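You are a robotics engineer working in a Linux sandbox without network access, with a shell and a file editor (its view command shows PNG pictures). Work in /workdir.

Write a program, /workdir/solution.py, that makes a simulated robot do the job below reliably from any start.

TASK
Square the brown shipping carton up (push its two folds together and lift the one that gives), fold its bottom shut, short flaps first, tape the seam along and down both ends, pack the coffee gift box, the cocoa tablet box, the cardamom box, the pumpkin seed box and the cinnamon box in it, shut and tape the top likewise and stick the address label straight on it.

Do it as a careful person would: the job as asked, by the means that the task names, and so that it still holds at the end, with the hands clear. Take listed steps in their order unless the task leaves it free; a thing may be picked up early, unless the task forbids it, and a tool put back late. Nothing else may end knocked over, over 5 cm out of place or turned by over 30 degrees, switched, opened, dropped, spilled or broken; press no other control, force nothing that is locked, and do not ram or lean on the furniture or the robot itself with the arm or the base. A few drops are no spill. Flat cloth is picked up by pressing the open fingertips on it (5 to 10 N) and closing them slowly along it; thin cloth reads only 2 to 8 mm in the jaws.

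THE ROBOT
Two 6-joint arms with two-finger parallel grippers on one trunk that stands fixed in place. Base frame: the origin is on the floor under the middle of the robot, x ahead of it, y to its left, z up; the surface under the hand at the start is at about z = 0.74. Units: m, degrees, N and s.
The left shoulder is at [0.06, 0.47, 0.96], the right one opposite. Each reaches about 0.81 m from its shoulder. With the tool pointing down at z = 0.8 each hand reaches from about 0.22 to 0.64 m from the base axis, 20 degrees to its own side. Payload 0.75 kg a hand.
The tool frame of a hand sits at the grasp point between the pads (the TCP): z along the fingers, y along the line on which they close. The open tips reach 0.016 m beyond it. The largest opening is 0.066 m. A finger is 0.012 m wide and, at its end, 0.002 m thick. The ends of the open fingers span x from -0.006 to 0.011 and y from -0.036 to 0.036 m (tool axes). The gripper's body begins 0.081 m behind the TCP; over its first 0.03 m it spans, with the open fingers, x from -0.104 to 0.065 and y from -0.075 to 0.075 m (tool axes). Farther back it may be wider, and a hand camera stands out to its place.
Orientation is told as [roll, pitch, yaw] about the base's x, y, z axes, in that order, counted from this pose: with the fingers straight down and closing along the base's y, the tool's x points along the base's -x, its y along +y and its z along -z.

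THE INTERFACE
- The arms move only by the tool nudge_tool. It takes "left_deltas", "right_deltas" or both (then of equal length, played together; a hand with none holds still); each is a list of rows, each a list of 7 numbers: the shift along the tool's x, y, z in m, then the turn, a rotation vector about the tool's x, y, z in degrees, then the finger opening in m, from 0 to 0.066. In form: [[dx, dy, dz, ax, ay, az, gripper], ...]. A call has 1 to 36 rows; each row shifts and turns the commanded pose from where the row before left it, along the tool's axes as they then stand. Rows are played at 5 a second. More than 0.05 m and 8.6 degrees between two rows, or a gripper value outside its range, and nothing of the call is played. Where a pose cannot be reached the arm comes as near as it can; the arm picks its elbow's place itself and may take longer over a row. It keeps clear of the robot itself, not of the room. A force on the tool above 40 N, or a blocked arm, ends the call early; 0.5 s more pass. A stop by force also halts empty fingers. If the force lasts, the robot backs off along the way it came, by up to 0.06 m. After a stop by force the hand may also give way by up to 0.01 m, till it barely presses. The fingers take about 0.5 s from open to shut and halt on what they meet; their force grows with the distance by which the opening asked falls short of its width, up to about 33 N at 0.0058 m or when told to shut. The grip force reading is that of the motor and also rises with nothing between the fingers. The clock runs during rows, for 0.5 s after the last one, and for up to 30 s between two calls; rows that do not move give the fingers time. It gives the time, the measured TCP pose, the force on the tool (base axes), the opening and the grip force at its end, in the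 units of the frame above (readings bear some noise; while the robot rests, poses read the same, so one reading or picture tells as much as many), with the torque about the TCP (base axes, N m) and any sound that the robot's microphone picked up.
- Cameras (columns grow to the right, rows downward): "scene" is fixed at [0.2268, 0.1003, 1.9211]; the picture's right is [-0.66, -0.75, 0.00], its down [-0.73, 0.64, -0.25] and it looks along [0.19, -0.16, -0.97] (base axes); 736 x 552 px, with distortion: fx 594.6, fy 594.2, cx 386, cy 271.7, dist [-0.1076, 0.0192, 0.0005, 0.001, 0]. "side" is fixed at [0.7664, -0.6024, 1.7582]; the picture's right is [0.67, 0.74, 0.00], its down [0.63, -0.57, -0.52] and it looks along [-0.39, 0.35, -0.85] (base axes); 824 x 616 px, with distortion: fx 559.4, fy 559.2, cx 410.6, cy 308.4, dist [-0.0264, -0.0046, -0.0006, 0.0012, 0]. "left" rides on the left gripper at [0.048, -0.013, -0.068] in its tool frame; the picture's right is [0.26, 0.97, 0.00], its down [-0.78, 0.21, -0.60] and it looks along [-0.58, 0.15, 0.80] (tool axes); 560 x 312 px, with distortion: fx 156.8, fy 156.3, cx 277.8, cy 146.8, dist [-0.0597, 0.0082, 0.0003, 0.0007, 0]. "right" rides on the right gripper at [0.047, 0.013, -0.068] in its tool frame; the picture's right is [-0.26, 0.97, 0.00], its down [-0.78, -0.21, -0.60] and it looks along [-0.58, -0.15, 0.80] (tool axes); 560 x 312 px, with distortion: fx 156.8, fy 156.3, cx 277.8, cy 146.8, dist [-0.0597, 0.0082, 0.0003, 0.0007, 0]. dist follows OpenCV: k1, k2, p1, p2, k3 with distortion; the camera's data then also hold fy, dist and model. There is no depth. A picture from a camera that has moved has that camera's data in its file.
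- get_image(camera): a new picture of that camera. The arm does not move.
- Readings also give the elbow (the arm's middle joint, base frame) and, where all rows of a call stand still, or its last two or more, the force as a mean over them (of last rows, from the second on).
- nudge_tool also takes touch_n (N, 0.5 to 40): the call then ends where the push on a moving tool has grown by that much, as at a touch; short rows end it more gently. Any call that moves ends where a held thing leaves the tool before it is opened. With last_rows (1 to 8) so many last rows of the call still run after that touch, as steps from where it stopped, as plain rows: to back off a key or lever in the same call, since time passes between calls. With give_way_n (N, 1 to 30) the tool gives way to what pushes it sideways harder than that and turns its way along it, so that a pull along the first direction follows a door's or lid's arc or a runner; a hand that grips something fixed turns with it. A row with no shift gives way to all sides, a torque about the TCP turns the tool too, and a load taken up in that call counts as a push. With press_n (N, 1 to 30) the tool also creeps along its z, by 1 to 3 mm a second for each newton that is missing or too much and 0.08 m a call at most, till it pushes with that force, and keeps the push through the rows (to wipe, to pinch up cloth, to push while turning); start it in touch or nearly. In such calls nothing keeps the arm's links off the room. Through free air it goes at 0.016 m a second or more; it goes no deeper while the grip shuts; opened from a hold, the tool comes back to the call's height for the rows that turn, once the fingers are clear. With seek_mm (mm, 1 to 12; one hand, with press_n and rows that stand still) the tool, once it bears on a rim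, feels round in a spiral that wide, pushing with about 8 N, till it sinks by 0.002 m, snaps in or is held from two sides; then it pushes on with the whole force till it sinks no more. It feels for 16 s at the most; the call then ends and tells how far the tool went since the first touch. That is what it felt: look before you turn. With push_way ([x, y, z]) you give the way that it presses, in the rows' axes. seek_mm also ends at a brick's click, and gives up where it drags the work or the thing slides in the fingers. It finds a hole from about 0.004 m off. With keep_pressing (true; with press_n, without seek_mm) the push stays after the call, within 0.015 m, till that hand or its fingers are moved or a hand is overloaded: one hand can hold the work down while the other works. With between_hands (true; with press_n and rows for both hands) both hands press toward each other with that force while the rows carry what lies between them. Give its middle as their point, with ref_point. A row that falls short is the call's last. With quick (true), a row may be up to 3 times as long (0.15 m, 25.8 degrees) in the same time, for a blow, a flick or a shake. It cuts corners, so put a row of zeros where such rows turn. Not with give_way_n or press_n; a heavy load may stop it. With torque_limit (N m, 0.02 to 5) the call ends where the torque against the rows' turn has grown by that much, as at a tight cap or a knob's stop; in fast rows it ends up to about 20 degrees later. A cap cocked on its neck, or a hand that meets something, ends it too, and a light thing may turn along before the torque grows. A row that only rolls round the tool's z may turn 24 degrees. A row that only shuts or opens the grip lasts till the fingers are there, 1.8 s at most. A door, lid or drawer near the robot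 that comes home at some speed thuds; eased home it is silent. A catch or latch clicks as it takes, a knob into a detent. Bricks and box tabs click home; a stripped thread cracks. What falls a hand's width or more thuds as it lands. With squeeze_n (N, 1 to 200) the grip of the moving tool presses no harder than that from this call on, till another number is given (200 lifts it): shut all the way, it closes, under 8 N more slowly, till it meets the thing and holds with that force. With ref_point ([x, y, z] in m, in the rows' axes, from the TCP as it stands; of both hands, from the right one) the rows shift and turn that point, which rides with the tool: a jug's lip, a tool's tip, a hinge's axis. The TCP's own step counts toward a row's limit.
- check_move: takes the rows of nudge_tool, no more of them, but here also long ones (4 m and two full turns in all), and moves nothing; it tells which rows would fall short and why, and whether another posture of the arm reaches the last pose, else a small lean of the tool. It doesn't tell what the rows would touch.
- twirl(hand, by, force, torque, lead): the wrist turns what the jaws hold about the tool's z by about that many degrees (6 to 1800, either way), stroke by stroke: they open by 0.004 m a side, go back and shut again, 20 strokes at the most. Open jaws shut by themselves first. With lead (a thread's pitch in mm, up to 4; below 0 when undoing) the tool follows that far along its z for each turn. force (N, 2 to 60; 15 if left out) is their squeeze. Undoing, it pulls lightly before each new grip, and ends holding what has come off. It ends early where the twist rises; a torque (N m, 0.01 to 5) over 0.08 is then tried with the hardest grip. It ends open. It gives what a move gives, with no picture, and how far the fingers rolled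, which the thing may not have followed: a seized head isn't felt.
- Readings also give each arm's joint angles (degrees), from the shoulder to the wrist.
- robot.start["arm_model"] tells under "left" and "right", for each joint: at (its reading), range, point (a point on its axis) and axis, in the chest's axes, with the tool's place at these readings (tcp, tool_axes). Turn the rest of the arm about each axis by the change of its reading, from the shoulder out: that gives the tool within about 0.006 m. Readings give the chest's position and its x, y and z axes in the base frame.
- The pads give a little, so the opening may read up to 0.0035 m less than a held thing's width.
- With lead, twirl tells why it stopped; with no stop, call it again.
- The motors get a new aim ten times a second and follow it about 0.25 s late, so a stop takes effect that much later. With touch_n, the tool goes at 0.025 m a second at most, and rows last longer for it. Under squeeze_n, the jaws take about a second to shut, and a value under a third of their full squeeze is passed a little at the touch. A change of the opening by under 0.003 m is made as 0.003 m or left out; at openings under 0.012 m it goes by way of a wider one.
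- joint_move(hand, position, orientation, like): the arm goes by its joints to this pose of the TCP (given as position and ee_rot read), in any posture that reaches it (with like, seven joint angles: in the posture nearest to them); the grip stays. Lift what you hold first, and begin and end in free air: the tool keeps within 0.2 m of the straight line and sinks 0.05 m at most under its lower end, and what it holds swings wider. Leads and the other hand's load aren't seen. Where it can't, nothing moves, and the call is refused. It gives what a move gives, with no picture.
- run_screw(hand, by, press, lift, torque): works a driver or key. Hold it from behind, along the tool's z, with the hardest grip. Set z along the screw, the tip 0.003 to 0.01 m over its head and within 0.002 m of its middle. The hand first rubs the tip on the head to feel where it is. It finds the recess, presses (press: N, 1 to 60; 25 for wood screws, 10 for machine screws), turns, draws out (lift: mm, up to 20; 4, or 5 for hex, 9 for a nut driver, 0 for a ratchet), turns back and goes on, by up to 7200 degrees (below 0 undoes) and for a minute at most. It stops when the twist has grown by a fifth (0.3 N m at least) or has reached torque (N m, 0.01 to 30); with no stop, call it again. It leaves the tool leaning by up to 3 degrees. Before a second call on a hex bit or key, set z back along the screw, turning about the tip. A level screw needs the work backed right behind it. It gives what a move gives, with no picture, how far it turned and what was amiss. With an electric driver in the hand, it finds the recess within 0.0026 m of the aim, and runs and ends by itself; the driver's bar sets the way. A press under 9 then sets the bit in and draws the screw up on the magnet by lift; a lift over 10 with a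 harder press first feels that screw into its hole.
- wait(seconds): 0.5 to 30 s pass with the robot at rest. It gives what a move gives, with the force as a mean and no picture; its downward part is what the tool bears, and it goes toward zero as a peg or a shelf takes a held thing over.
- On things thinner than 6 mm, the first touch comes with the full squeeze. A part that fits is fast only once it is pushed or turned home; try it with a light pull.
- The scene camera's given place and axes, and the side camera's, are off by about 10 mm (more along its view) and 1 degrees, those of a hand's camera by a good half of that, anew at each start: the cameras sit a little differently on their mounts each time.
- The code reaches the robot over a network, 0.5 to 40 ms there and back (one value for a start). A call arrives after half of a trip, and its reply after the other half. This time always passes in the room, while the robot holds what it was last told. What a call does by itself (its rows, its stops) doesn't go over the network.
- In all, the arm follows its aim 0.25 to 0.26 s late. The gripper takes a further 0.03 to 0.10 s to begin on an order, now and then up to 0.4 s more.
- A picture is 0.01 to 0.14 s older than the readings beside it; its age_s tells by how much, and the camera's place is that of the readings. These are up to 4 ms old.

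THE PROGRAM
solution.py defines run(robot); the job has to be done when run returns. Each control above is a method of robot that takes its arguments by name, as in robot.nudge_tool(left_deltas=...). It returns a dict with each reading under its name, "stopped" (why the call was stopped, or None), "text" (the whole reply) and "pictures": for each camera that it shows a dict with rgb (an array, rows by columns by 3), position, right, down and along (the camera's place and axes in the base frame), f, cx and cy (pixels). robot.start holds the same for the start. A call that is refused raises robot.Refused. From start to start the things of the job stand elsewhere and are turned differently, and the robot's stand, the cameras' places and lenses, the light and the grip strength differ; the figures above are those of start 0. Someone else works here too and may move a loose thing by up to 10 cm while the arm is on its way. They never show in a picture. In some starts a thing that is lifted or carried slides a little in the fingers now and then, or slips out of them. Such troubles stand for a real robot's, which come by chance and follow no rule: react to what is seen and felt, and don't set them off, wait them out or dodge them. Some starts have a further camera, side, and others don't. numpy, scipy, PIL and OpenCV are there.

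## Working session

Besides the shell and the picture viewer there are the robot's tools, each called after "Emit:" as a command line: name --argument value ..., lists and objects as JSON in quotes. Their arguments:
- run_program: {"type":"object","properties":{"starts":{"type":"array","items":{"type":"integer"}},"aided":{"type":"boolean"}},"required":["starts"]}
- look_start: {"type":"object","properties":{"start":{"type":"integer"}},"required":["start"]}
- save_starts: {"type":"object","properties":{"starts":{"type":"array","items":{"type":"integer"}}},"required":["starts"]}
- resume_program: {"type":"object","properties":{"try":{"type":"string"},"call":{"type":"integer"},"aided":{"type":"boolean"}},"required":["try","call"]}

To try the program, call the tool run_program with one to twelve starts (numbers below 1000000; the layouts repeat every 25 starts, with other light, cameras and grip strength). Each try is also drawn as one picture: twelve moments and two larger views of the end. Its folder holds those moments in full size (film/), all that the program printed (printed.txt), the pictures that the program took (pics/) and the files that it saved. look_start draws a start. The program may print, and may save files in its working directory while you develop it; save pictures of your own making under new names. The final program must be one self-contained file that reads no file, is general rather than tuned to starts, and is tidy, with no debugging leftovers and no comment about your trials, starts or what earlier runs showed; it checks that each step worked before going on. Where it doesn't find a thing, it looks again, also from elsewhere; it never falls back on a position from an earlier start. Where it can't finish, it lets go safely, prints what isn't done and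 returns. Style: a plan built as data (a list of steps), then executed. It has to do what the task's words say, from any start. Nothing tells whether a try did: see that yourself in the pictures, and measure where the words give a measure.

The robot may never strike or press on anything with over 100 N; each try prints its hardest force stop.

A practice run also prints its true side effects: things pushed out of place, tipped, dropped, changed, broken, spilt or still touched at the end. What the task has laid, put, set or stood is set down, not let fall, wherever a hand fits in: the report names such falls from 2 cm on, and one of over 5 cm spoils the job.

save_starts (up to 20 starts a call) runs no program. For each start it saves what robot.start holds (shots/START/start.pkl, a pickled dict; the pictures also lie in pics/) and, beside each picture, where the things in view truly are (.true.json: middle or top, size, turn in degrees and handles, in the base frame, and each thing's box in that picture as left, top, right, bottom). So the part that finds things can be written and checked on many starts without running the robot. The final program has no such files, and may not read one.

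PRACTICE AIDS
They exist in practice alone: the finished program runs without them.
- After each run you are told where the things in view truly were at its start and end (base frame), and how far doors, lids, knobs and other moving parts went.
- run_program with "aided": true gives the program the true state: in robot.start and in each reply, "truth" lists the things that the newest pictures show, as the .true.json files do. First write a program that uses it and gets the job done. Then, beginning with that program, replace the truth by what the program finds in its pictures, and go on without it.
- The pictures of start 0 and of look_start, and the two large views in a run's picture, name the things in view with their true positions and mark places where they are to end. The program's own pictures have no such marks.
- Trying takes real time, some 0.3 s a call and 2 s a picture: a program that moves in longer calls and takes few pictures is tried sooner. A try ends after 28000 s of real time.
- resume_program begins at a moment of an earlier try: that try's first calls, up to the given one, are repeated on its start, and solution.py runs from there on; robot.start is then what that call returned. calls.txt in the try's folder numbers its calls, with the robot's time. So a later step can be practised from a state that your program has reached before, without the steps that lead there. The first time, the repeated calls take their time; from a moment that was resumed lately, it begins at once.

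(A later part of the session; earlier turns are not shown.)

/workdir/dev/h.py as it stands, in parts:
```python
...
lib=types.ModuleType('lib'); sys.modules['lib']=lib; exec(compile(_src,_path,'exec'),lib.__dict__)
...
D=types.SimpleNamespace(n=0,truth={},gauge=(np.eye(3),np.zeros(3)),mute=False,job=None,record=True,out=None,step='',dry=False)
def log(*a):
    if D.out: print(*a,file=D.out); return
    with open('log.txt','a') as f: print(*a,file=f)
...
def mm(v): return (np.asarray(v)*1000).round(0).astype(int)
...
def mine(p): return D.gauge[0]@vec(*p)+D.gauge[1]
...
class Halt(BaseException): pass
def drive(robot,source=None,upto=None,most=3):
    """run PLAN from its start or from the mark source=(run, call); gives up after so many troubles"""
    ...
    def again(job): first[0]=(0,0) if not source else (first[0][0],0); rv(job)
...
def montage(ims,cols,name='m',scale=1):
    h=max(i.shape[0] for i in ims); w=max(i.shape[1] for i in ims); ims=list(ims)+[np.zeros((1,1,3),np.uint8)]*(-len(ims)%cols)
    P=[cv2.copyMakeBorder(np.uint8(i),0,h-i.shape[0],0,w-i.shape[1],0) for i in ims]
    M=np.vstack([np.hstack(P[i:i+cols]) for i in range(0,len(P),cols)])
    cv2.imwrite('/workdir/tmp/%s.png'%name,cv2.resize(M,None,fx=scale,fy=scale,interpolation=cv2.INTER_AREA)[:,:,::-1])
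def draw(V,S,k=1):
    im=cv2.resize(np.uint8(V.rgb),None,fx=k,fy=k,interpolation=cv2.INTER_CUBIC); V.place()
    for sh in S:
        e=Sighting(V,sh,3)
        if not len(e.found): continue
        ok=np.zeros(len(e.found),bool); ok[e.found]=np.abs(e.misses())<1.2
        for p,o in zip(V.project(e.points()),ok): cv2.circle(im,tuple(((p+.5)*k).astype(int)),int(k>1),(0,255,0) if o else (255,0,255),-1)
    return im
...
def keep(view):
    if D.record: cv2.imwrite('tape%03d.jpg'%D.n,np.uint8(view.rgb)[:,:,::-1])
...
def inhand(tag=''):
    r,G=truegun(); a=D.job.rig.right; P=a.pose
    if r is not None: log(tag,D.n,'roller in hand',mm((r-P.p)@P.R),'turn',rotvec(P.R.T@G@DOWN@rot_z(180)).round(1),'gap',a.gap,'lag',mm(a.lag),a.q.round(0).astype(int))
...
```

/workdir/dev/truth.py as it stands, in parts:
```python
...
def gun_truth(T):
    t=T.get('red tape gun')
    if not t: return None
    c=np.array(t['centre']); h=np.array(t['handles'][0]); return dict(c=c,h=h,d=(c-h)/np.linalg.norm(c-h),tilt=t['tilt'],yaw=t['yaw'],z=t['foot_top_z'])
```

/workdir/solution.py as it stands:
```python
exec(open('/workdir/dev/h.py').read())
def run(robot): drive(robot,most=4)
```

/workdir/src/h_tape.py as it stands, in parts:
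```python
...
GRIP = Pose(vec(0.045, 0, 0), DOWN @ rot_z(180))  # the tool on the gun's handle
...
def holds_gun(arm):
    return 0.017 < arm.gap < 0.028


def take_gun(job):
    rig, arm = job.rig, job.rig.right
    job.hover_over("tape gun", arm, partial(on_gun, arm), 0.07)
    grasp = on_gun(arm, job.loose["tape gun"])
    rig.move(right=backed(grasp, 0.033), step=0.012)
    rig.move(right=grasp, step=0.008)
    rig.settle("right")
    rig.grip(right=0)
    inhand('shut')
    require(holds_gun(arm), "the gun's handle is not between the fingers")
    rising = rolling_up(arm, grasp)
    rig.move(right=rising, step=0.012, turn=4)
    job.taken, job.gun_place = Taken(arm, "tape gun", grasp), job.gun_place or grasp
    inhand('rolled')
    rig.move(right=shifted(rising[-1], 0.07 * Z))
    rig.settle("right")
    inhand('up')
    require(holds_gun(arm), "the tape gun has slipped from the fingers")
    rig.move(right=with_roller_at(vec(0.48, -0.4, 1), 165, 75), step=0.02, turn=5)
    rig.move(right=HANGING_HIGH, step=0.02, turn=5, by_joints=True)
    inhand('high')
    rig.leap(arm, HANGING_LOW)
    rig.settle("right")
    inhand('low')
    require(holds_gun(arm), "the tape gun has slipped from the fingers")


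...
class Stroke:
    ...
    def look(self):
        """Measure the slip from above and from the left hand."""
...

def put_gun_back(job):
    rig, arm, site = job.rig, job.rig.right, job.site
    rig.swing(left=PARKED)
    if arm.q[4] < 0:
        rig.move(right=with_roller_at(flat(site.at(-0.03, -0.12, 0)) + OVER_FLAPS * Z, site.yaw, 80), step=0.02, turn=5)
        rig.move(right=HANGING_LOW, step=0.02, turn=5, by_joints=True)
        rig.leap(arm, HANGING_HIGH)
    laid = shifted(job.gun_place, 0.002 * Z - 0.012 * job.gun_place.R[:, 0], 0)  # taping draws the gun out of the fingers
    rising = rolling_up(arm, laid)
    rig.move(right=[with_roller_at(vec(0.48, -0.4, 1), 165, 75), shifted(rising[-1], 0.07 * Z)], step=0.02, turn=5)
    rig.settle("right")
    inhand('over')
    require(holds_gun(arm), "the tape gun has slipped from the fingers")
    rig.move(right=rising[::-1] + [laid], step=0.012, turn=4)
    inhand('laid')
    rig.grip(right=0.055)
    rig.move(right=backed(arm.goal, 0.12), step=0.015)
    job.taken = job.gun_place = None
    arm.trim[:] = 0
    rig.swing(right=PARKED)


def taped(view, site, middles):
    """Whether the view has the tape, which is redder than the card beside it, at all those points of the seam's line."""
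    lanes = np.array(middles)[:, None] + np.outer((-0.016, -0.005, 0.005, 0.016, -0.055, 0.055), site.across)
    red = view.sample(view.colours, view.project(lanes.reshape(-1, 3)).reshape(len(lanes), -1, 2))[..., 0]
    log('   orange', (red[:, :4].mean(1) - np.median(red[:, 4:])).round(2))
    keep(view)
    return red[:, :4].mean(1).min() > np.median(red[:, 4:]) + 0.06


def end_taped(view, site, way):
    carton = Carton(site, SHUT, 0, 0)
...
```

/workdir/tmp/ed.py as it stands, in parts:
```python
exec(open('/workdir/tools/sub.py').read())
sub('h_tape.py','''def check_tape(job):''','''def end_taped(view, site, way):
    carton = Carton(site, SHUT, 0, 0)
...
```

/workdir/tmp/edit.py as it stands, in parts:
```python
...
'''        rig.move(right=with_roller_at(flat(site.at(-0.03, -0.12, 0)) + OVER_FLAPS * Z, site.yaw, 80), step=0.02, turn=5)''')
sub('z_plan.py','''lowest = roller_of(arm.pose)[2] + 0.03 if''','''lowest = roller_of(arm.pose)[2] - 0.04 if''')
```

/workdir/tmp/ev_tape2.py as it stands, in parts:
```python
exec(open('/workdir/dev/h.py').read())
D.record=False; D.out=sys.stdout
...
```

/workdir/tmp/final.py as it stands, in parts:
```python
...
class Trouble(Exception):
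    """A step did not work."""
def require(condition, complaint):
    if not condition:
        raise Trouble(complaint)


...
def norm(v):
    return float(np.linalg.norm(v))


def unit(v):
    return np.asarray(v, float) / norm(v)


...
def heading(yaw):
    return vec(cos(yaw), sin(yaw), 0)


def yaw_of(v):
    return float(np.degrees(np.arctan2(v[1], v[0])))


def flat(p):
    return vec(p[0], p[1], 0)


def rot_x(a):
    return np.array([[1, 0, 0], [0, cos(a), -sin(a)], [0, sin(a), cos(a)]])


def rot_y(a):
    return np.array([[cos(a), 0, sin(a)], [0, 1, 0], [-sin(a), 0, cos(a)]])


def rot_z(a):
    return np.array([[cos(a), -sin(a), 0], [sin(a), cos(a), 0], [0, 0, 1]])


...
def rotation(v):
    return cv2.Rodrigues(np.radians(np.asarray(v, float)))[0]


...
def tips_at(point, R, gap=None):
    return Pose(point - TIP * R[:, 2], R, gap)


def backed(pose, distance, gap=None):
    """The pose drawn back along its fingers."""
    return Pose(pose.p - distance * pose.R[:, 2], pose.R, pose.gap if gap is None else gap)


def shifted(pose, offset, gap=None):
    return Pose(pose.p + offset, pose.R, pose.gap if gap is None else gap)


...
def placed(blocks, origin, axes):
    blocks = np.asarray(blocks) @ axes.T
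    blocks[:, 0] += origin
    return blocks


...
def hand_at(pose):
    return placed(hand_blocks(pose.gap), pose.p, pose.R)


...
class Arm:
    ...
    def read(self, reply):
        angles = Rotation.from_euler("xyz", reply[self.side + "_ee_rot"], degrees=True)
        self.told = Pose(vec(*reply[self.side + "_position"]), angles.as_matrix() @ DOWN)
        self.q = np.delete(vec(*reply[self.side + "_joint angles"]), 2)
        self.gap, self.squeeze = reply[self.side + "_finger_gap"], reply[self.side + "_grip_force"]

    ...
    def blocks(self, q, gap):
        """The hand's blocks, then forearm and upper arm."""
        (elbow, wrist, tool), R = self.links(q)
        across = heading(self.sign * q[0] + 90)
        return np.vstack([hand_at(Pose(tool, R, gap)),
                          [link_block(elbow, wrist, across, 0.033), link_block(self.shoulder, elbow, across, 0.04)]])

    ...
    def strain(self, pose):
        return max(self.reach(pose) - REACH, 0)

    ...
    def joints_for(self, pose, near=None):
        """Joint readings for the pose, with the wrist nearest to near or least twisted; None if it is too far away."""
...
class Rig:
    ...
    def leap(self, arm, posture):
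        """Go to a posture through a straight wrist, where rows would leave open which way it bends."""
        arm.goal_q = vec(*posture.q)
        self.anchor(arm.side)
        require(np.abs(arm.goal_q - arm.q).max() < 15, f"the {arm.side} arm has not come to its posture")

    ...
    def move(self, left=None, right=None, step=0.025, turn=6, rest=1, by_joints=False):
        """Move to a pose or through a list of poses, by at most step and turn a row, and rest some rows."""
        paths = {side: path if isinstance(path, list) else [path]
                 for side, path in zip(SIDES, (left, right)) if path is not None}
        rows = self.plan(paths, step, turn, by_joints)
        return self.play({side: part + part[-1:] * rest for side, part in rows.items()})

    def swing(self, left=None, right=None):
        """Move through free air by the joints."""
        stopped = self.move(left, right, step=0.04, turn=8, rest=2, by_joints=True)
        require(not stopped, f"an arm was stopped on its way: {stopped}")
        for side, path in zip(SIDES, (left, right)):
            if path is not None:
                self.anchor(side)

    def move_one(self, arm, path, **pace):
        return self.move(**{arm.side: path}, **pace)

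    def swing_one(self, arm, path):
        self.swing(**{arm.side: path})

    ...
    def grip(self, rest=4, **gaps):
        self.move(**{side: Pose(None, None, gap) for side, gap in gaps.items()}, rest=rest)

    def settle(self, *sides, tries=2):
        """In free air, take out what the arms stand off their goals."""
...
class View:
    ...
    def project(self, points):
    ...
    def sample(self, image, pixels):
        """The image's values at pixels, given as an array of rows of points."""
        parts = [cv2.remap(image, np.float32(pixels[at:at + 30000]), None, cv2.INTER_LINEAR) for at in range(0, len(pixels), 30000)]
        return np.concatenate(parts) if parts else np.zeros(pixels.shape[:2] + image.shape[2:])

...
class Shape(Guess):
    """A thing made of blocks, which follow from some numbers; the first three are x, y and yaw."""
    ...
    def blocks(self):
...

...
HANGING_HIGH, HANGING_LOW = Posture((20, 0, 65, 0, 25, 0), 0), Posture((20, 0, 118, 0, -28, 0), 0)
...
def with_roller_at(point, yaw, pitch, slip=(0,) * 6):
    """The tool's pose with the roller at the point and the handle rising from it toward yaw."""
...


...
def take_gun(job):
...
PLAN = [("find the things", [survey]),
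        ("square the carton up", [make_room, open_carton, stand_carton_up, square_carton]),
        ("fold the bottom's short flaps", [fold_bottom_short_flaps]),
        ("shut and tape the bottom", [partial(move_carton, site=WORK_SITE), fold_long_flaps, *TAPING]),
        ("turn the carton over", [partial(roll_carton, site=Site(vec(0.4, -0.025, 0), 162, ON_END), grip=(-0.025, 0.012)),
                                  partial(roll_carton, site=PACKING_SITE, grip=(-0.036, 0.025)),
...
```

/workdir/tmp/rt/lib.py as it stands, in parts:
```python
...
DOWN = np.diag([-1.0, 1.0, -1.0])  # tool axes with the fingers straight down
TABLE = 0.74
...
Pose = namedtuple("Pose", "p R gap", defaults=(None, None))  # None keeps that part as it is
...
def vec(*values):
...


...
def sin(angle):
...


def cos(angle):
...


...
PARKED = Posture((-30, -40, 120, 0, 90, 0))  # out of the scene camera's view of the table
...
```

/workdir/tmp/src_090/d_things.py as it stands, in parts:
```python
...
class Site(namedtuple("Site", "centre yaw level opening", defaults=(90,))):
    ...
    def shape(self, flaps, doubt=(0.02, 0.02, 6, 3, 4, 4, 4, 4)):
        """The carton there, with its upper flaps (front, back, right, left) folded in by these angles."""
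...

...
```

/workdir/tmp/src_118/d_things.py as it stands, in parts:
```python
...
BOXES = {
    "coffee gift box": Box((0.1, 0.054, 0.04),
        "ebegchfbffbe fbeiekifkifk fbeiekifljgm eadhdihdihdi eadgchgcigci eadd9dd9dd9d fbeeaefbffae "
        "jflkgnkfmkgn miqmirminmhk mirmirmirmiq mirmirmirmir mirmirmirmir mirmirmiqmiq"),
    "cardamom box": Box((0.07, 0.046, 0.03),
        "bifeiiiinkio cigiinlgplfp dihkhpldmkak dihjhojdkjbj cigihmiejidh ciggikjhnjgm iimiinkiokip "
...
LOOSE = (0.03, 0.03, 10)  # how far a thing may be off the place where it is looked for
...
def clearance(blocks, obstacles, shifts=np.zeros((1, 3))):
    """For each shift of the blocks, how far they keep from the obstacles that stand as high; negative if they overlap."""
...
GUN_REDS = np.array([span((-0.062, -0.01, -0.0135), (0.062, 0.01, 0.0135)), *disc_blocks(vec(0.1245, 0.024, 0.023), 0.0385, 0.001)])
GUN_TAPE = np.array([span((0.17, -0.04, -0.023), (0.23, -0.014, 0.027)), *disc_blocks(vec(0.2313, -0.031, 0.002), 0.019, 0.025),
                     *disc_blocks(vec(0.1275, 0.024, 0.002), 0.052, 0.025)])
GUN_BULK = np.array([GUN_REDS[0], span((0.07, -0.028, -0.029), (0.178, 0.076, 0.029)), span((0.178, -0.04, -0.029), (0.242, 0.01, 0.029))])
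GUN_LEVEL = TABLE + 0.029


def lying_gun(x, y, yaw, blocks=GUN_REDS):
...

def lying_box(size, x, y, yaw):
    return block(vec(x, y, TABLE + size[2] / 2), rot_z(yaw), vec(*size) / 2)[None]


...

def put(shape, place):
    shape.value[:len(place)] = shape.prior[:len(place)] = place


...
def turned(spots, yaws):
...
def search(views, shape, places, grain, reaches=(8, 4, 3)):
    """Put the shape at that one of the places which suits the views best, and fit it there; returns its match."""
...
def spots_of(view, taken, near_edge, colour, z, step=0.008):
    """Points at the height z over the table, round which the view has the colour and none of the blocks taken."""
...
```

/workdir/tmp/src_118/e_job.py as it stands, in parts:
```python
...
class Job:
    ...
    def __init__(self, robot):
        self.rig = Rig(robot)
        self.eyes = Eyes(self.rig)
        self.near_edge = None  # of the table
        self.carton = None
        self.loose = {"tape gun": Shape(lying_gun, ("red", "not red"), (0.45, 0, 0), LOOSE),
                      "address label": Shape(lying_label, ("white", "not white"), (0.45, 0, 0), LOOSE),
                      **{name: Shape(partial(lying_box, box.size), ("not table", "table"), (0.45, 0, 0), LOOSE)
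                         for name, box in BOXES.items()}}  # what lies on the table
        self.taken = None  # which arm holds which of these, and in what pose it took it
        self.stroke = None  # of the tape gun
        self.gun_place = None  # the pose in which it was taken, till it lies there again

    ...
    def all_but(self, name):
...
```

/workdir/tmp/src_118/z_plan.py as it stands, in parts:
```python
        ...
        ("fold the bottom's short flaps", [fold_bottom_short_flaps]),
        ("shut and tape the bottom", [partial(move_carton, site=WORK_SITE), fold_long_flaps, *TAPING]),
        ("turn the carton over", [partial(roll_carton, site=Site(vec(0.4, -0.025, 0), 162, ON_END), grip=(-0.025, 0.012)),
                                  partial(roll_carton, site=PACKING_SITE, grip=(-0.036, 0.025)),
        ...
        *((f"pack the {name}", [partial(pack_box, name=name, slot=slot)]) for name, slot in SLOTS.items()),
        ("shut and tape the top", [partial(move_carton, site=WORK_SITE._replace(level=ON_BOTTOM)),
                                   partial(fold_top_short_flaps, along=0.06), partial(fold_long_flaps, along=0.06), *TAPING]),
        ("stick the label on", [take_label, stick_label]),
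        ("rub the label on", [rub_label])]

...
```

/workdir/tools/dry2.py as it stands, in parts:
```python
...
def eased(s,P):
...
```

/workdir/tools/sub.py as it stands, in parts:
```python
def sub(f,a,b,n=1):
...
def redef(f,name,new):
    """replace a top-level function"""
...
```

```bash
cd /workdir && cp -r src tmp/src_121 && python - <<'E'
exec(open('tools/sub.py').read())
redef('h_tape.py','taped','''
def taped(view, site, middles):
    """Whether the seam's line differs in colour from the card beside it at all those points, as tape does even where it shines."""
    lanes = np.array(middles)[:, None] + np.outer((-0.016, -0.005, 0.005, 0.016, -0.055, 0.055), site.across)
    colours = view.sample(view.colours, view.project(lanes.reshape(-1, 3)).reshape(len(lanes), -1, 2))
    contrast = np.linalg.norm(colours[:, :4].mean(1) - colours[:, 4:].mean(1), axis=1)
    log('   orange', contrast.round(2))
    keep(view)
    return contrast.min() > 0.045
''')
sub('h_tape.py','''    require(holds_gun(arm), "the tape gun has slipped from the fingers")
    rig.move(right=rising[::-1] + [laid], step=0.012, turn=4)
    inhand('laid')
    rig.grip(right=0.055)
    rig.move(right=backed(arm.goal, 0.12), step=0.015)
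    job.taken = job.gun_place = None
    arm.trim[:] = 0
''','''    if holds_gun(arm):
        rig.move(right=rising[::-1] + [laid], step=0.012, turn=4)
        inhand('laid')
        job.gun_place = None if holds_gun(arm) else job.gun_place
        rig.grip(right=0.055)
        rig.move(right=backed(arm.goal, 0.12), step=0.015)
    job.taken = None
    arm.trim[:] = 0
''')
sub('h_tape.py','''def put_gun_back(job):
''','''def put_gun_back(job):
    """Lay the gun down where it was taken; if it slips out on the way, it is left to be retrieved."""
''')
sub('d_things.py','''GUN_LEVEL = TABLE + 0.029
''','''GUN_LEVEL = TABLE + 0.029
GUN_RESTS = {0: (0, 0.029), 90: (-7.5, 0.018), 180: (-2, 0.023), 270: (-20, 0.031)}  # its pitch and height, by its roll
''')
sub('d_things.py','''def lying_box(size, x, y, yaw):
    return''','''def fallen_gun(x, y, yaw, roll):
    pitch, height = GUN_RESTS[roll]
    return placed([GUN_REDS[0], *GUN_TAPE], vec(x, y, TABLE + height), rot_z(yaw) @ rot_y(pitch) @ rot_x(roll))


def lying_box(x, y, yaw, *size):
    return''')
sub('e_job.py','''**{name: Shape(partial(lying_box, box.size), ("not table", "table"), (0.45, 0, 0), LOOSE)
                         for name, box in BOXES.items()}}''','''**{name: on_table(lying_box, *box.size) for name, box in BOXES.items()}}''')
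sub('d_things.py','''def put(shape, place):''','''def on_table(build, *fixed):
    """A shape that is told by its outline against the table."""
    return Shape(build, ("not table", "table"), (0.45, 0, 0, *fixed), LOOSE + (0,) * len(fixed))


def put(shape, place):''')
open('src/k_fallen.py','w').write('''

# --------------------------------------------------------------------------- things that have fallen

def fallen(job, name, shapes, colour):
    """Which of the shapes, one for each way in which a thing may come to rest, shows best on the table, and how well."""
    view = job.eyes.look()
    places = turned(spots_of(view, job.all_but(name), job.near_edge, colour, 0.77), np.arange(0, 360, 8))
    merits = [search([view], shape, places, 0.006) for shape in shapes]
    fallenlog(job, name, view, shapes, merits)
    return shapes[np.argmax(merits)], max(merits)


def shove(job, arm, start, way):
    """Come down to the start with the fingers shut, and move them by the way."""
    pose = tips_at(start, DOWN, 0)
    job.rig.swing_one(arm, [shifted(pose, 0.2 * Z), shifted(pose, 0.07 * Z)])
    job.rig.move_one(arm, [pose, shifted(pose, way), shifted(pose, way + 0.12 * Z)], step=0.008)
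    job.rig.swing_one(arm, PARKED)


def tip_over(job, arm, shape, point):
    """Push at that point of a thing that stands on a narrow side, toward the middle of the arm's part of the table."""
    way = heading(shape.yaw + 90)
    way *= np.sign(way @ (vec(0.45, -0.4 * arm.sign, 0) - point))
    shove(job, arm, point - 0.055 * way, 0.1 * way)


def carry_gun_back(job, gun, end):
    """Lift the gun by the end of its handle, so that it swings down between the fingers, and lay it down the right side up."""
    rig, arm, home = job.rig, job.rig.right, job.gun_place
    ahead, others = home.R[:, 0], np.vstack([job.all_but("tape gun"), gun.blocks[1:]])

    def path(spin):
        grasp = Pose(end, rot_z(gun.yaw + gun.value[3] + spin) @ GRIP.R, 0)
        down = [Pose(home.p + (0.195 - 0.28 * cos(pitch)) * ahead + 0.28 * sin(pitch) * Z,
                     rotation(pitch / 2 * np.cross(ahead, Z)) @ rot_z(spin) @ home.R, 0) for pitch in range(70, -1, -10)]
        return [grasp, shifted(grasp, 0.12 * Z), shifted(grasp, 0.32 * Z + 0.4 * flat(down[0].p - end))], down

    def merit(paths):
        twist = max(abs(arm.joints_for(arm.eased(pose))[5]) for pose in sum(paths, []))
        return min(170 - twist, 10) + 1000 * min(clearance(hand_at(arm.eased(paths[0][0])), others)[0], 0.01)

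    up, down = max(map(path, (0, 180)), key=merit)
    grasp = arm.eased(up[0]._replace(gap=0.06))
    rig.swing(right=[shifted(grasp, 0.2 * Z), backed(grasp, 0.06)])
    rig.settle("right")
    rig.move(right=grasp, step=0.008)
    rig.grip(right=0)
    gunlog('shut')
    require(holds_gun(arm), "the gun's handle is not between the fingers")
    rig.move(right=up[1:], step=0.012)
    gunlog('up')
    rig.move(right=shifted(down[0], 0.07 * Z), step=0.015, by_joints=True)
    gunlog('across')
    rig.move(right=down, step=0.01)
    gunlog('down')
    rig.grip(right=0.055)
    rig.move(right=backed(arm.goal, 0.12), step=0.015)
    rig.swing(right=PARKED)


def retrieve_gun(job):
    """If the tape gun has slipped from the fingers, get it to lie in its place again."""
    arm, home = job.rig.right, job.gun_place
    if not home:
        return
    for _ in range(6):
        gun, merit = fallen(job, "tape gun", [on_table(fallen_gun, roll) for roll in GUN_RESTS], "red")
        require(merit > 0.4, "the tape gun is not to be found")
        end, reel = gun.blocks[0, 0] - 0.65 * gun.blocks[0, 1], gun.blocks[-1, 0]
        if gun.value[3] % 180:
            tip_over(job, arm, gun, reel + 0.03 * Z)
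        elif not gun.value[3] and norm(flat(gun.centre - home.p)) < 0.09 and heading(gun.yaw) @ home.R[:, 0] > cos(20):
            put(job.loose["tape gun"], gun.value[:3])
            job.gun_place = None
            return
        elif arm.strain(Pose(end, DOWN)) > 0.08:
            shove(job, arm, reel + 0.012 * Z, 0.13 * unit(flat(arm.shoulder - end)))
        else:
            carry_gun_back(job, gun, end)
    raise Trouble("the tape gun does not lie in its place")
''')
sub('z_plan.py','''("shut and tape the bottom", [partial(move_carton''','''("shut and tape the bottom", [retrieve_gun, partial(move_carton''')
sub('z_plan.py','''        ("turn the carton over", [partial(roll_carton, site=Site''','''        ("turn the carton over", [retrieve_gun, partial(roll_carton, site=Site''')
sub('z_plan.py','''("shut and tape the top", [partial(move_carton''','''("shut and tape the top", [retrieve_gun, partial(move_carton''')
sub('z_plan.py','''        ("rub the label on", [rub_label])]''','''        ("rub the label on", [rub_label]),
        ("have the tape gun lie in its place", [retrieve_gun])]''')
open('dev/h.py','a').write('''
def guntruth():
    t=D.truth.get('red tape gun')
    if not t: return 'unseen'
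    g=gun_truth(D.truth); return 'h %s yaw %.0f pitch %.0f tilt %s'%(mm(mine(g['h'])),yaw_of(g['d']),np.degrees(np.arcsin(g['d'][2])),t['tilt'])
def gunlog(tag):
    if D.dry: return
    a=D.job.rig.right; t=D.truth.get('red tape gun')
    log('   gun',tag,D.n,guntruth(),'handle in hand',t and mm((mine(t['handles'][0])-a.pose.p)@a.pose.R),'gap',a.gap,'lag',mm(a.lag),'q5 %.0f'%a.q[5])
lib.gunlog=gunlog
def fallenlog(job,name,view,shapes,merits):
    sh=shapes[np.argmax(merits)]; t=D.truth.get(name)
    log('  fallen',D.n,np.round(merits,2),mm(sh.value[:2]),'%.0f'%sh.yaw,sh.value[3:],'| true',guntruth() if 'gun' in name else t and (mm(mine(t['centre'])),t['yaw'],t['tilt']))
    if D.record: cv2.imwrite('fit%03d.jpg'%D.n,draw(view,[sh])[:,:,::-1])
lib.fallenlog=fallenlog
''')
E
grep -n "lying_box\|\.size" src/*.py | cut -c1-170; cat tools/build.py; cat tools/dry2.py | head -50
```

```text
src/d_things.py:114:def lying_box(x, y, yaw, *size):
src/e_job.py:23:                      **{name: on_table(lying_box, *box.size) for name, box in BOXES.items()}}  # what lies on the table
src/e_job.py:87:            return turned(spots("not table", TABLE + BOXES[name].size[2]), np.arange(0, 360, 12))
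src/i_pack.py:87:    arm, size = rig.left if box.centre[1] > 0 else rig.right, BOXES[name].size
"""python tools/build.py [out]: the library without its development calls"""
import ast,glob,sys,re,builtins
DEV={'log','angles','forces','report','seen','confirmed','keep','inhand','rolled','mark','snap','boxlog','labellog','wedgelog'}
src=''.join(open(f).read() for f in sorted(glob.glob('/workdir/src/*.py')))
lines=src.split('\n'); drop=set(); kept=set()
for n in ast.walk(ast.parse(src)):
    if isinstance(n,ast.Expr) and isinstance(n.value,ast.Call) and isinstance(n.value.func,ast.Name) and n.value.func.id in DEV: drop|=set(range(n.lineno,n.end_lineno+1))
    elif isinstance(n,(ast.Expr,ast.Assign,ast.Return,ast.AugAssign)): kept.add(n.lineno)
assert not drop&kept,[lines[i-1] for i in drop&kept]
out='\n'.join(l for i,l in enumerate(lines,1) if i not in drop).replace(' or DRY','')
out=out.replace('from scipy.optimize import least_squares\n','').replace('from scipy.spatial import cKDTree\n','')
T=ast.parse(out)
loads=[n.id for n in ast.walk(T) if isinstance(n,ast.Name) and isinstance(n.ctx,ast.Load)]; attrs={n.attr for n in ast.walk(T) if isinstance(n,ast.Attribute) and isinstance(n.ctx,ast.Load)}
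defs={n.name for n in ast.walk(T) if isinstance(n,(ast.FunctionDef,ast.ClassDef))}|{n.id for n in ast.walk(T) if isinstance(n,ast.Name) and isinstance(n.ctx,ast.Store)}|{a.arg for n in ast.walk(T) if isinstance(n,ast.arguments) for a in n.args+n.kwonlyargs+[x for x in(n.vararg,n.kwarg) if x]}|{(a.asname or a.name) for n in ast.walk(T) if isinstance(n,(ast.Import,ast.ImportFrom)) for a in n.names}|{n.name for n in ast.walk(T) if isinstance(n,ast.ExceptHandler)}
print('undefined',set(loads)-defs-set(dir(builtins))); print('unused',defs-set(loads)-attrs-{'run','__init__','_',None})
print('unread attributes',{n.attr for n in ast.walk(T) if isinstance(n,ast.Attribute) and isinstance(n.ctx,ast.Store)}-attrs)
for f in ast.walk(T):
    if isinstance(f,ast.FunctionDef):
        N=[n for n in ast.walk(f) if isinstance(n,ast.Name)]; u=({n.id for n in N if isinstance(n.ctx,ast.Store)}|{a.arg for a in f.args.args})-{n.id for n in N if isinstance(n.ctx,ast.Load)}-{'_','self'}
        if u: print(' unused in',f.name,u)
print(len(out.split('\n')),'lines; longest',max(map(len,out.split('\n'))))
open(sys.argv[1] if len(sys.argv)>1 else '/workdir/solution.py','w').write(out)
"""kinematic dry run of the PLAN over layouts: python tools/dry2.py FROMSTEP(report) starts..."""
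import warnings; warnings.simplefilter('ignore')
exec(open('/workdir/dev/shots.py').read())
class Mock:
    class Refused(Exception): pass
    def __init__(s,start): s.start=start
    def out(s,**k):
        r=dict(s.start,stopped=None,text='',pictures={})
        for side,a in s.job.rig.arms.items():
            pts,R,_=a.ideal(a.goal_q); r[side+'_position']=list(a.shoulder+pts[2]); r[side+'_ee_rot']=list(Rotation.from_matrix(R@DOWN).as_euler('xyz',degrees=True))
            r[side+'_joint angles']=list(np.insert(a.goal_q,2,0)); r[side+'_finger_gap']=a.goal_gap
        return r
    nudge_tool=joint_move=wait=out
D.record=False; D.dry=True; D.out=open(os.devnull,'w'); lib.require=lambda c,m:None
class NoView:
    guesses=[None]
Eyes.look=lambda s,c='scene':NoView(); Job.find=lambda *a:True; Job.update=lambda *a:[]; lib.card_shows=lambda *a:1; lib.Sighting=lambda *a:types.SimpleNamespace(misses=lambda:np.zeros(3),found=np.ones(3)); lib.fit=lambda *a:[]; lib.match=lambda s:1; lib.search=lambda *a:1; lib.seen=lib.report=lib.inhand=lib.rolled=lib.forces=lambda *a:None
if os.path.exists('/workdir/dev/drypatch.py'): exec(open('/workdir/dev/drypatch.py').read())
ROWS=[]; _play=Rig.play
def play(s,rows):
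    n=len(next(iter(rows.values()))); ln=([0]+[f.lineno for f in traceback.extract_stack() if f.filename==_path and f.name not in('move','swing','follow','play','grip','back_off','come_down_to','swing_one','move_one')])[-1]
    for i in range(n): ROWS.append((ln,{k:rows[k][i] if k in rows else (a.goal_q,a.goal_gap) for k,a in s.arms.items()},set(rows),D.job.taken if D.job.taken and 'gun' in D.job.taken.name else None))
    return _play(s,rows)
Rig.play=play
_eased=Arm.eased; EAS=[]
def eased(s,P):
    Q=_eased(s,P); ln=([0]+[f.lineno for f in traceback.extract_stack() if f.filename==_path and f.name not in('move','swing','follow','plan','grip','back_off','come_down_to','swing_one','move_one')])[-1]
    EAS.append((s.side[0],ln,norm(rotvec(P.R.T@Q.R)))); return Q
Arm.eased=eased
LINES=_src.splitlines()
def obst(job):
    O=dict(FIX)
    for n,B in ((n,job.obstacles([n])) for n in job.loose):
        for i,b in enumerate(B):
            h=np.linalg.norm(b[1:],axis=1); O[n[:5]+str(i)]=(b[0],(b[1:]/h[:,None]).T,h)
    return O
def check(job,name,O,W,s):
    arms=job.rig.arms
    def note(key,v,txt):
        if (name,key) not in W or v<W[name,key][0]: W[name,key]=(v,s,txt)
    for k,ln,a in EAS: note('%s%d ease'%(k,ln),-a,ln)
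    for (ln,a,mv,_),(l2,b,_,_) in zip(ROWS,ROWS[1:]):
        for k in mv: note(k[0]+' speed',-np.abs(a[k][0]-b[k][0]).max(),l2); note('%s%d q5'%(k[0],ln),abs(a[k][0][4]) if 'swing' not in LINES[ln-1] and 'joints' not in LINES[ln-1] else 99,ln)
    for ln,row,moving,gun in ROWS[::2]:
        B={}
        for k,a in arms.items():
            q,gap=row[k]; P=a.pose_at(q,gap); B[k]=body(a,P,gun is not None and k=='right')
            if k not in moving: continue
            note(k[0]+' reach',-a.reach(P)*1000,ln); m=np.minimum(q-JOINT_MIN,JOINT_MAX-q); note(k[0]+' limit',m.min(),'%d q%d'%(ln,m.argmin()+1))
            for part,x in B[k].items():
```

```bash
cd /workdir && sed -i "s/'labellog','wedgelog'}/'labellog','wedgelog','gunlog','fallenlog'}/" tools/build.py && cat > dev/droptest.py <<'E'
exec(open('/workdir/dev/h.py').read())
def drop_gun(job,k):
    rig,arm=job.rig,job.rig.right
    if job.gun_place: raise Halt()
    take_gun(job)
    if k%3:
        rig.leap(arm,HANGING_HIGH); rig.move(right=with_roller_at(vec(0.48,-0.4,1 if k%3==1 else .88),165,75),step=0.02,turn=5)
    rig.grip(right=.03); job.taken=None; arm.trim[:]=0
    rig.move(right=backed(arm.goal,.06)); gunlog('dropped'); rig.swing(right=PARKED)
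def run(robot):
    k0=int(abs(robot.start['left_position'][0])*1e4)
    plan=[PLAN[0]]+[s for k in range(3) for s in (('drop',[partial(drop_gun,k=k0+k)]),('get',[retrieve_gun]))]
    globals()['PLAN']=plan; lib.review=lambda job:None; globals()['review']=lambda job:None
    drive(robot,most=2)
E
printf "exec(open('/workdir/dev/droptest.py').read())\n" > solution.py; python tools/build.py tmp/final.py
```

```text
undefined set()
unused set()
unread attributes set()
2080 lines; longest 142
```

Emit:
run_program --starts '[1,3,4,9]' --aided true

```text
start 1: the program ran to its end; ended at 149 s after 58 calls; force stops 0; side effects: none; picture: runs/122_start1/film.png
truly, at the start (base frame, m): brown shipping carton middle [0.441, 0.017, 0.742], turned -90.0 degrees; coffee gift box middle [0.525, 0.216, 0.76], turned -79.0 degrees; brown shipping carton inside top [0.396, 0.017, 0.828], turned -90.0 degrees; cocoa tablet box middle [0.59, 0.426, 0.758], turned 82.0 degrees; cardamom box middle [0.403, 0.319, 0.755], turned 40.0 degrees; pumpkin seed box middle [0.46, -0.545, 0.756], turned 85.0 degrees; cinnamon box middle [0.633, -0.53, 0.754], turned -90.0 degrees; address label middle [0.705, 0.259, 0.815], turned -93.0 degrees; brown shipping carton back bottom flap middle [0.346, -0.153, 0.752], turned to 0.0 degrees (shut 90.0, open 0.0); brown shipping carton left wall middle [0.441, 0.052, 0.749], turned to 2.0 degrees (shut 90.0, open 0.0); brown shipping carton right bottom flap middle [0.35, -0.188, 0.745], turned to -0.0 degrees (shut 90.0, open 0.0); brown shipping carton left bottom flap middle [0.351, 0.052, 0.749], turned to 0.0 degrees (shut 90.0, open 0.0); brown shipping carton back wall middle [0.44, -0.153, 0.752], turned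 to 178.0 degrees (shut 90.0, open 0.0); brown shipping carton left top flap middle [0.531, 0.051, 0.749], turned to 0.0 degrees (shut 90.0, open 0.0); brown shipping carton right wall middle [0.44, -0.189, 0.745], turned to 2.0 degrees (shut 90.0, open 0.0); brown shipping carton front bottom flap middle [0.347, 0.017, 0.742], turned to 0.0 degrees (shut 90.0, open 0.0)
truly, at the end (base frame, m): coffee gift box middle [0.525, 0.216, 0.76], turned -79.0 degrees; brown shipping carton inside top [0.396, 0.017, 0.828], turned -90.0 degrees; cocoa tablet box middle [0.59, 0.426, 0.758], turned 82.0 degrees; cardamom box middle [0.403, 0.319, 0.755], turned 40.0 degrees; pumpkin seed box middle [0.459, -0.547, 0.756], turned 83.0 degrees; cinnamon box middle [0.633, -0.53, 0.754], turned -90.0 degrees; address label middle [0.705, 0.259, 0.815], turned -93.0 degrees
truly, parts that move: brown shipping carton back bottom flap turns from 90 (shut) to 0 (open) degrees: 0 at the start, 0 to 0 on the way, 0 at the end; brown shipping carton left wall turns from 90 (shut) to 0 (open) degrees: 2 at the start, 2 to 2 on the way, 2 at the end; brown shipping carton right bottom flap turns from 90 (shut) to 0 (open) degrees: -0 at the start, -0 to -0 on the way, -0 at the end; brown shipping carton left bottom flap turns from 90 (shut) to 0 (open) degrees: 0 at the start, 0 to 0 on the way, 0 at the end; brown shipping carton back wall turns from 90 (shut) to 0 (open) degrees: 178 at the start, 178 to 178 on the way, 178 at the end; brown shipping carton left top flap turns from 90 (shut) to 0 (open) degrees: 0 at the start, 0 to 0 on the way, 0 at the end; brown shipping carton right wall turns from 90 (shut) to 0 (open) degrees: 2 at the start, 2 to 2 on the way, 2 at the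 end; brown shipping carton front bottom flap turns from 90 (shut) to 0 (open) degrees: 0 at the start, 0 to 0 on the way, 0 at the end
Trouble: the tape gun is not to be found
Trouble: the tape gun is not to be found

start 3: the program ran to its end; ended at 153 s after 60 calls; force stops 0; side effects: none; picture: runs/122_start3/film.png
truly, at the start (base frame, m): coffee gift box middle [0.33, 0.209, 0.76], turned 105.0 degrees; brown shipping carton inside top [0.425, 0.015, 0.828], turned -90.0 degrees; cocoa tablet box middle [0.479, 0.252, 0.758], turned -159.0 degrees; cardamom box middle [0.404, 0.396, 0.755], turned 61.0 degrees; pumpkin seed box middle [0.425, -0.576, 0.756], turned 176.0 degrees; cinnamon box middle [0.587, -0.537, 0.754], turned 99.0 degrees; address label middle [0.58, 0.26, 0.815], turned -90.0 degrees; brown shipping carton back bottom flap middle [0.376, -0.155, 0.752], turned to 0.0 degrees (shut 90.0, open 0.0); brown shipping carton left bottom flap middle [0.38, 0.05, 0.749], turned to 0.0 degrees (shut 90.0, open 0.0); brown shipping carton right bottom flap middle [0.38, -0.19, 0.745], turned to -0.0 degrees (shut 90.0, open 0.0); brown shipping carton front bottom flap middle [0.376, 0.015, 0.742], turned to 0.0 degrees (shut 90.0, open 0.0); brown shipping carton left wall middle [0.47, 0.05, 0.749], turned to 2.0 degrees (shut 90.0, open 0.0); brown shipping carton back wall middle [0.47, -0.155, 0.752], turned to 178.0 degrees (shut 90.0, open 0.0); brown shipping carton right wall middle [0.47, -0.19, 0.745], turned to 2.0 degrees (shut 90.0, open 0.0); brown shipping carton left top flap middle [0.56, 0.05, 0.749], turned to 0.0 degrees (shut 90.0, open 0.0); brown shipping carton back top flap middle [0.564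, -0.155, 0.752], turned to 0.0 degrees (shut 90.0, open 0.0)
truly, at the end (base frame, m): coffee gift box middle [0.33, 0.209, 0.76], turned 105.0 degrees; brown shipping carton inside top [0.417, 0.01, 0.833], turned -87.0 degrees; cocoa tablet box middle [0.479, 0.252, 0.758], turned -159.0 degrees; cardamom box middle [0.404, 0.396, 0.755], turned 61.0 degrees; pumpkin seed box middle [0.425, -0.576, 0.756], turned 176.0 degrees; cinnamon box middle [0.587, -0.537, 0.754], turned 99.0 degrees; address label middle [0.58, 0.26, 0.815], turned -90.0 degrees
truly, parts that move: brown shipping carton back bottom flap turns from 90 (shut) to 0 (open) degrees: 0 at the start, 0 to 0 on the way, 0 at the end; brown shipping carton left bottom flap turns from 90 (shut) to 0 (open) degrees: 0 at the start, 0 to 0 on the way, 0 at the end; brown shipping carton right bottom flap turns from 90 (shut) to 0 (open) degrees: -0 at the start, -0 to 0.3 on the way, 0.3 at the end; brown shipping carton front bottom flap turns from 90 (shut) to 0 (open) degrees: 0 at the start, 0 to 0 on the way, 0 at the end; brown shipping carton left wall turns from 90 (shut) to 0 (open) degrees: 2 at the start, 2 to 2 on the way, 2 at the end; brown shipping carton back wall turns from 90 (shut) to 0 (open) degrees: 178 at the start, 178 to 178 on the way, 178 at the end; brown shipping carton right wall turns from 90 (shut) to 0 (open) degrees: 2 at the start, 2 to 2 on the way, 2 at the end; brown shipping carton left top flap turns from 90 (shut) to 0 (open) degrees: 0 at the start, 0 to 0 on the way, 0 at the end
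Trouble: the tape gun is not to be found
Trouble: the tape gun is not to be found

start 4: the program ran to its end; ended at 145 s after 57 calls; force stops 0; side effects: none; picture: runs/122_start4/film.png
truly, at the start (base frame, m): coffee gift box middle [0.336, 0.305, 0.76], turned -80.0 degrees; brown shipping carton inside top [0.326, 0.098, 0.828], turned -66.0 degrees; cocoa tablet box middle [0.325, 0.413, 0.758], turned -176.0 degrees; cardamom box middle [0.34, 0.523, 0.755], turned 69.0 degrees; pumpkin seed box middle [0.53, -0.422, 0.756], turned -112.0 degrees; cinnamon box middle [0.395, -0.424, 0.754], turned -87.0 degrees; address label middle [0.6, 0.354, 0.815], turned -110.0 degrees; brown shipping carton left top flap middle [0.435, 0.185, 0.749], turned to 0.0 degrees (shut 90.0, open 0.0); brown shipping carton left wall middle [0.353, 0.148, 0.749], turned to 2.0 degrees (shut 90.0, open 0.0); brown shipping carton front top flap middle [0.453, 0.154, 0.742], turned to 0.0 degrees (shut 90.0, open 0.0); brown shipping carton left bottom flap middle [0.271, 0.112, 0.749], turned to 0.0 degrees (shut 90.0, open 0.0); brown shipping carton back bottom flap middle [0.35, -0.077, 0.752], turned to 0.0 degrees (shut 90.0, open 0.0); brown shipping carton right bottom flap middle [0.367, -0.108, 0.745], turned to -0.0 degrees (shut 90.0, open 0.0); brown shipping carton front bottom flap middle [0.281, 0.078, 0.742], turned to 0.0 degrees (shut 90.0, open 0.0); brown shipping carton back wall middle [0.436, -0.039, 0.752], turned to 178.0 degrees (shut 90.0, open 0.0); label feeder middle [0.624, 0.345, 0.777], turned -110.0 degrees
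truly, at the end (base frame, m): coffee gift box middle [0.336, 0.305, 0.76], turned -80.0 degrees; brown shipping carton inside top [0.326, 0.098, 0.828], turned -66.0 degrees; cocoa tablet box middle [0.325, 0.413, 0.758], turned -176.0 degrees; cardamom box middle [0.34, 0.523, 0.755], turned 69.0 degrees; pumpkin seed box middle [0.52, -0.441, 0.756], turned -113.0 degrees; cinnamon box middle [0.395, -0.422, 0.754], turned -87.0 degrees; address label middle [0.6, 0.354, 0.815], turned -110.0 degrees
truly, parts that move: brown shipping carton left top flap turns from 90 (shut) to 0 (open) degrees: 0 at the start, 0 to 0 on the way, 0 at the end; brown shipping carton left wall turns from 90 (shut) to 0 (open) degrees: 2 at the start, 2 to 2 on the way, 2 at the end; brown shipping carton front top flap turns from 90 (shut) to 0 (open) degrees: 0 at the start, 0 to 0 on the way, 0 at the end; brown shipping carton left bottom flap turns from 90 (shut) to 0 (open) degrees: 0 at the start, 0 to 0 on the way, 0 at the end; brown shipping carton back bottom flap turns from 90 (shut) to 0 (open) degrees: 0 at the start, 0 to 0 on the way, 0 at the end; brown shipping carton right bottom flap turns from 90 (shut) to 0 (open) degrees: -0 at the start, -0 to -0 on the way, -0 at the end; brown shipping carton front bottom flap turns from 90 (shut) to 0 (open) degrees: 0 at the start, 0 to 0 on the way, 0 at the end; brown shipping carton back wall turns from 90 (shut) to 0 (open) degrees: 178 at the start, 178 to 178 on the way, 178 at the end
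Trouble: the tape gun is not to be found
Trouble: the tape gun is not to be found

start 9: the program ran to its end; ended at 133 s after 57 calls; force stops 0; side effects: none; picture: runs/122_start9/film.png
truly, at the start (base frame, m): coffee gift box middle [0.457, 0.217, 0.76], turned -97.0 degrees; brown shipping carton inside top [0.451, 0.034, 0.828], turned -86.0 degrees; cocoa tablet box middle [0.35, 0.36, 0.758], turned -121.0 degrees; cardamom box middle [0.465, 0.361, 0.755], turned -113.0 degrees; pumpkin seed box middle [0.416, -0.477, 0.756], turned 152.0 degrees; cinnamon box middle [0.621, -0.513, 0.754], turned -39.0 degrees; address label middle [0.582, 0.353, 0.815], turned -72.0 degrees; brown shipping carton back bottom flap middle [0.413, -0.138, 0.752], turned to 0.0 degrees (shut 90.0, open 0.0); brown shipping carton right bottom flap middle [0.419, -0.173, 0.745], turned to -0.0 degrees (shut 90.0, open 0.0); brown shipping carton left bottom flap middle [0.404, 0.066, 0.749], turned to 0.0 degrees (shut 90.0, open 0.0); brown shipping carton front bottom flap middle [0.402, 0.031, 0.742], turned to 0.0 degrees (shut 90.0, open 0.0); brown shipping carton back wall middle [0.507, -0.132, 0.752], turned to 178.0 degrees (shut 90.0, open 0.0); brown shipping carton left wall middle [0.494, 0.072, 0.749], turned to 2.0 degrees (shut 90.0, open 0.0); brown shipping carton right wall middle [0.509, -0.168, 0.745], turned to 2.0 degrees (shut 90.0, open 0.0); brown shipping carton left top flap middle [0.584, 0.078, 0.749], turned to 0.0 degrees (shut 90.0, open 0.0); brown shipping carton back top flap middle [0.6, -0.127, 0.752], turned to 0.0 degrees (shut 90.0, open 0.0)
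truly, at the end (base frame, m): coffee gift box middle [0.457, 0.217, 0.76], turned -97.0 degrees; brown shipping carton inside top [0.446, 0.046, 0.829], turned -85.0 degrees; cocoa tablet box middle [0.35, 0.36, 0.758], turned -121.0 degrees; cardamom box middle [0.465, 0.361, 0.755], turned -113.0 degrees; pumpkin seed box middle [0.416, -0.477, 0.756], turned 152.0 degrees; cinnamon box middle [0.612, -0.511, 0.754], turned -31.0 degrees; address label middle [0.582, 0.353, 0.815], turned -72.0 degrees
truly, parts that move: brown shipping carton back bottom flap turns from 90 (shut) to 0 (open) degrees: 0 at the start, 0 to 0.5 on the way, 0.5 at the end; brown shipping carton right bottom flap turns from 90 (shut) to 0 (open) degrees: -0 at the start, -0.1 to -0 on the way, -0.1 at the end; brown shipping carton left bottom flap turns from 90 (shut) to 0 (open) degrees: 0 at the start, 0 to 0 on the way, 0 at the end; brown shipping carton front bottom flap turns from 90 (shut) to 0 (open) degrees: 0 at the start, 0 to 0 on the way, 0 at the end; brown shipping carton back wall turns from 90 (shut) to 0 (open) degrees: 178 at the start, 178 to 178 on the way, 178 at the end; brown shipping carton left wall turns from 90 (shut) to 0 (open) degrees: 2 at the start, 2 to 2 on the way, 2 at the end; brown shipping carton right wall turns from 90 (shut) to 0 (open) degrees: 2 at the start, 2 to 2 on the way, 2 at the end; brown shipping carton left top flap turns from 90 (shut) to 0 (open) degrees: 0 at the start, 0 to 0 on the way, 0 at the end
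Trouble: the tape gun is not to be found
Trouble: the tape gun is not to be found
```

```bash
cd /workdir && grep -h "gun \|fallen" runs/122_*/log.txt | grep -v "PRINT\|MARK\|TROUBLE" | cut -c1-180; python - <<'E'
exec(open('/workdir/dev/h.py').read())
ims=[cv2.imread(sorted(glob.glob('runs/122_start%d/fit*.jpg'%s))[-1])[:,:,::-1] for s in (1,3,4,9)]
montage(ims,2)
E
```

```text
   gun dropped 53 h [ 622 -439  908] yaw 156 pitch -59 tilt 90 handle in hand [312 -88  58] gap 0.0298 lag [-1  1  0] q5 -118
  fallen 55 [0.23 0.36 0.15 0.3 ] [ 693 -505] 149 [90.] | true h [ 622 -439  908] yaw 156 pitch -59 tilt 90
  fallen 57 [0.18 0.35 0.15 0.27] [ 693 -505] 149 [90.] | true h [ 622 -439  908] yaw 156 pitch -59 tilt 90
   gun dropped 55 h [ 818 -337  774] yaw 172 pitch -1 tilt 7 handle in hand [ 368 -240  207] gap 0.0296 lag [0 0 0] q5 -140
  fallen 57 [0.13 0.13 0.09 0.24] [ 751 -313] 152 [270.] | true h [ 818 -337  774] yaw 172 pitch -1 tilt 7
  fallen 59 [0.12 0.12 0.09 0.24] [ 749 -312] 153 [270.] | true h [ 818 -337  774] yaw 172 pitch -1 tilt 7
   gun dropped 52 h [ 687 -479  771] yaw 139 pitch 5 tilt 158 handle in hand [ 463 -123   38] gap 0.0298 lag [-1  0  0] q5 -118
  fallen 54 [0.18 0.14 0.18 0.22] [ 699 -468] 129 [270.] | true h [ 687 -479  771] yaw 139 pitch 5 tilt 158
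  fallen 56 [0.19 0.14 0.19 0.23] [ 699 -468] 129 [270.] | true h [ 687 -479  771] yaw 139 pitch 5 tilt 158
   gun dropped 52 h [ 796 -426  769] yaw 153 pitch 0 tilt 0 handle in hand [ 337 -229  242] gap 0.0297 lag [-1  0  1] q5 -0
  fallen 54 [0.11 0.23 0.09 0.25] [ 687 -326] 322 [270.] | true h [ 796 -426  769] yaw 153 pitch 0 tilt 0
  fallen 56 [0.12 0.22 0.09 0.25] [ 689 -327] 322 [270.] | true h [ 796 -426  769] yaw 153 pitch 0 tilt 0
```

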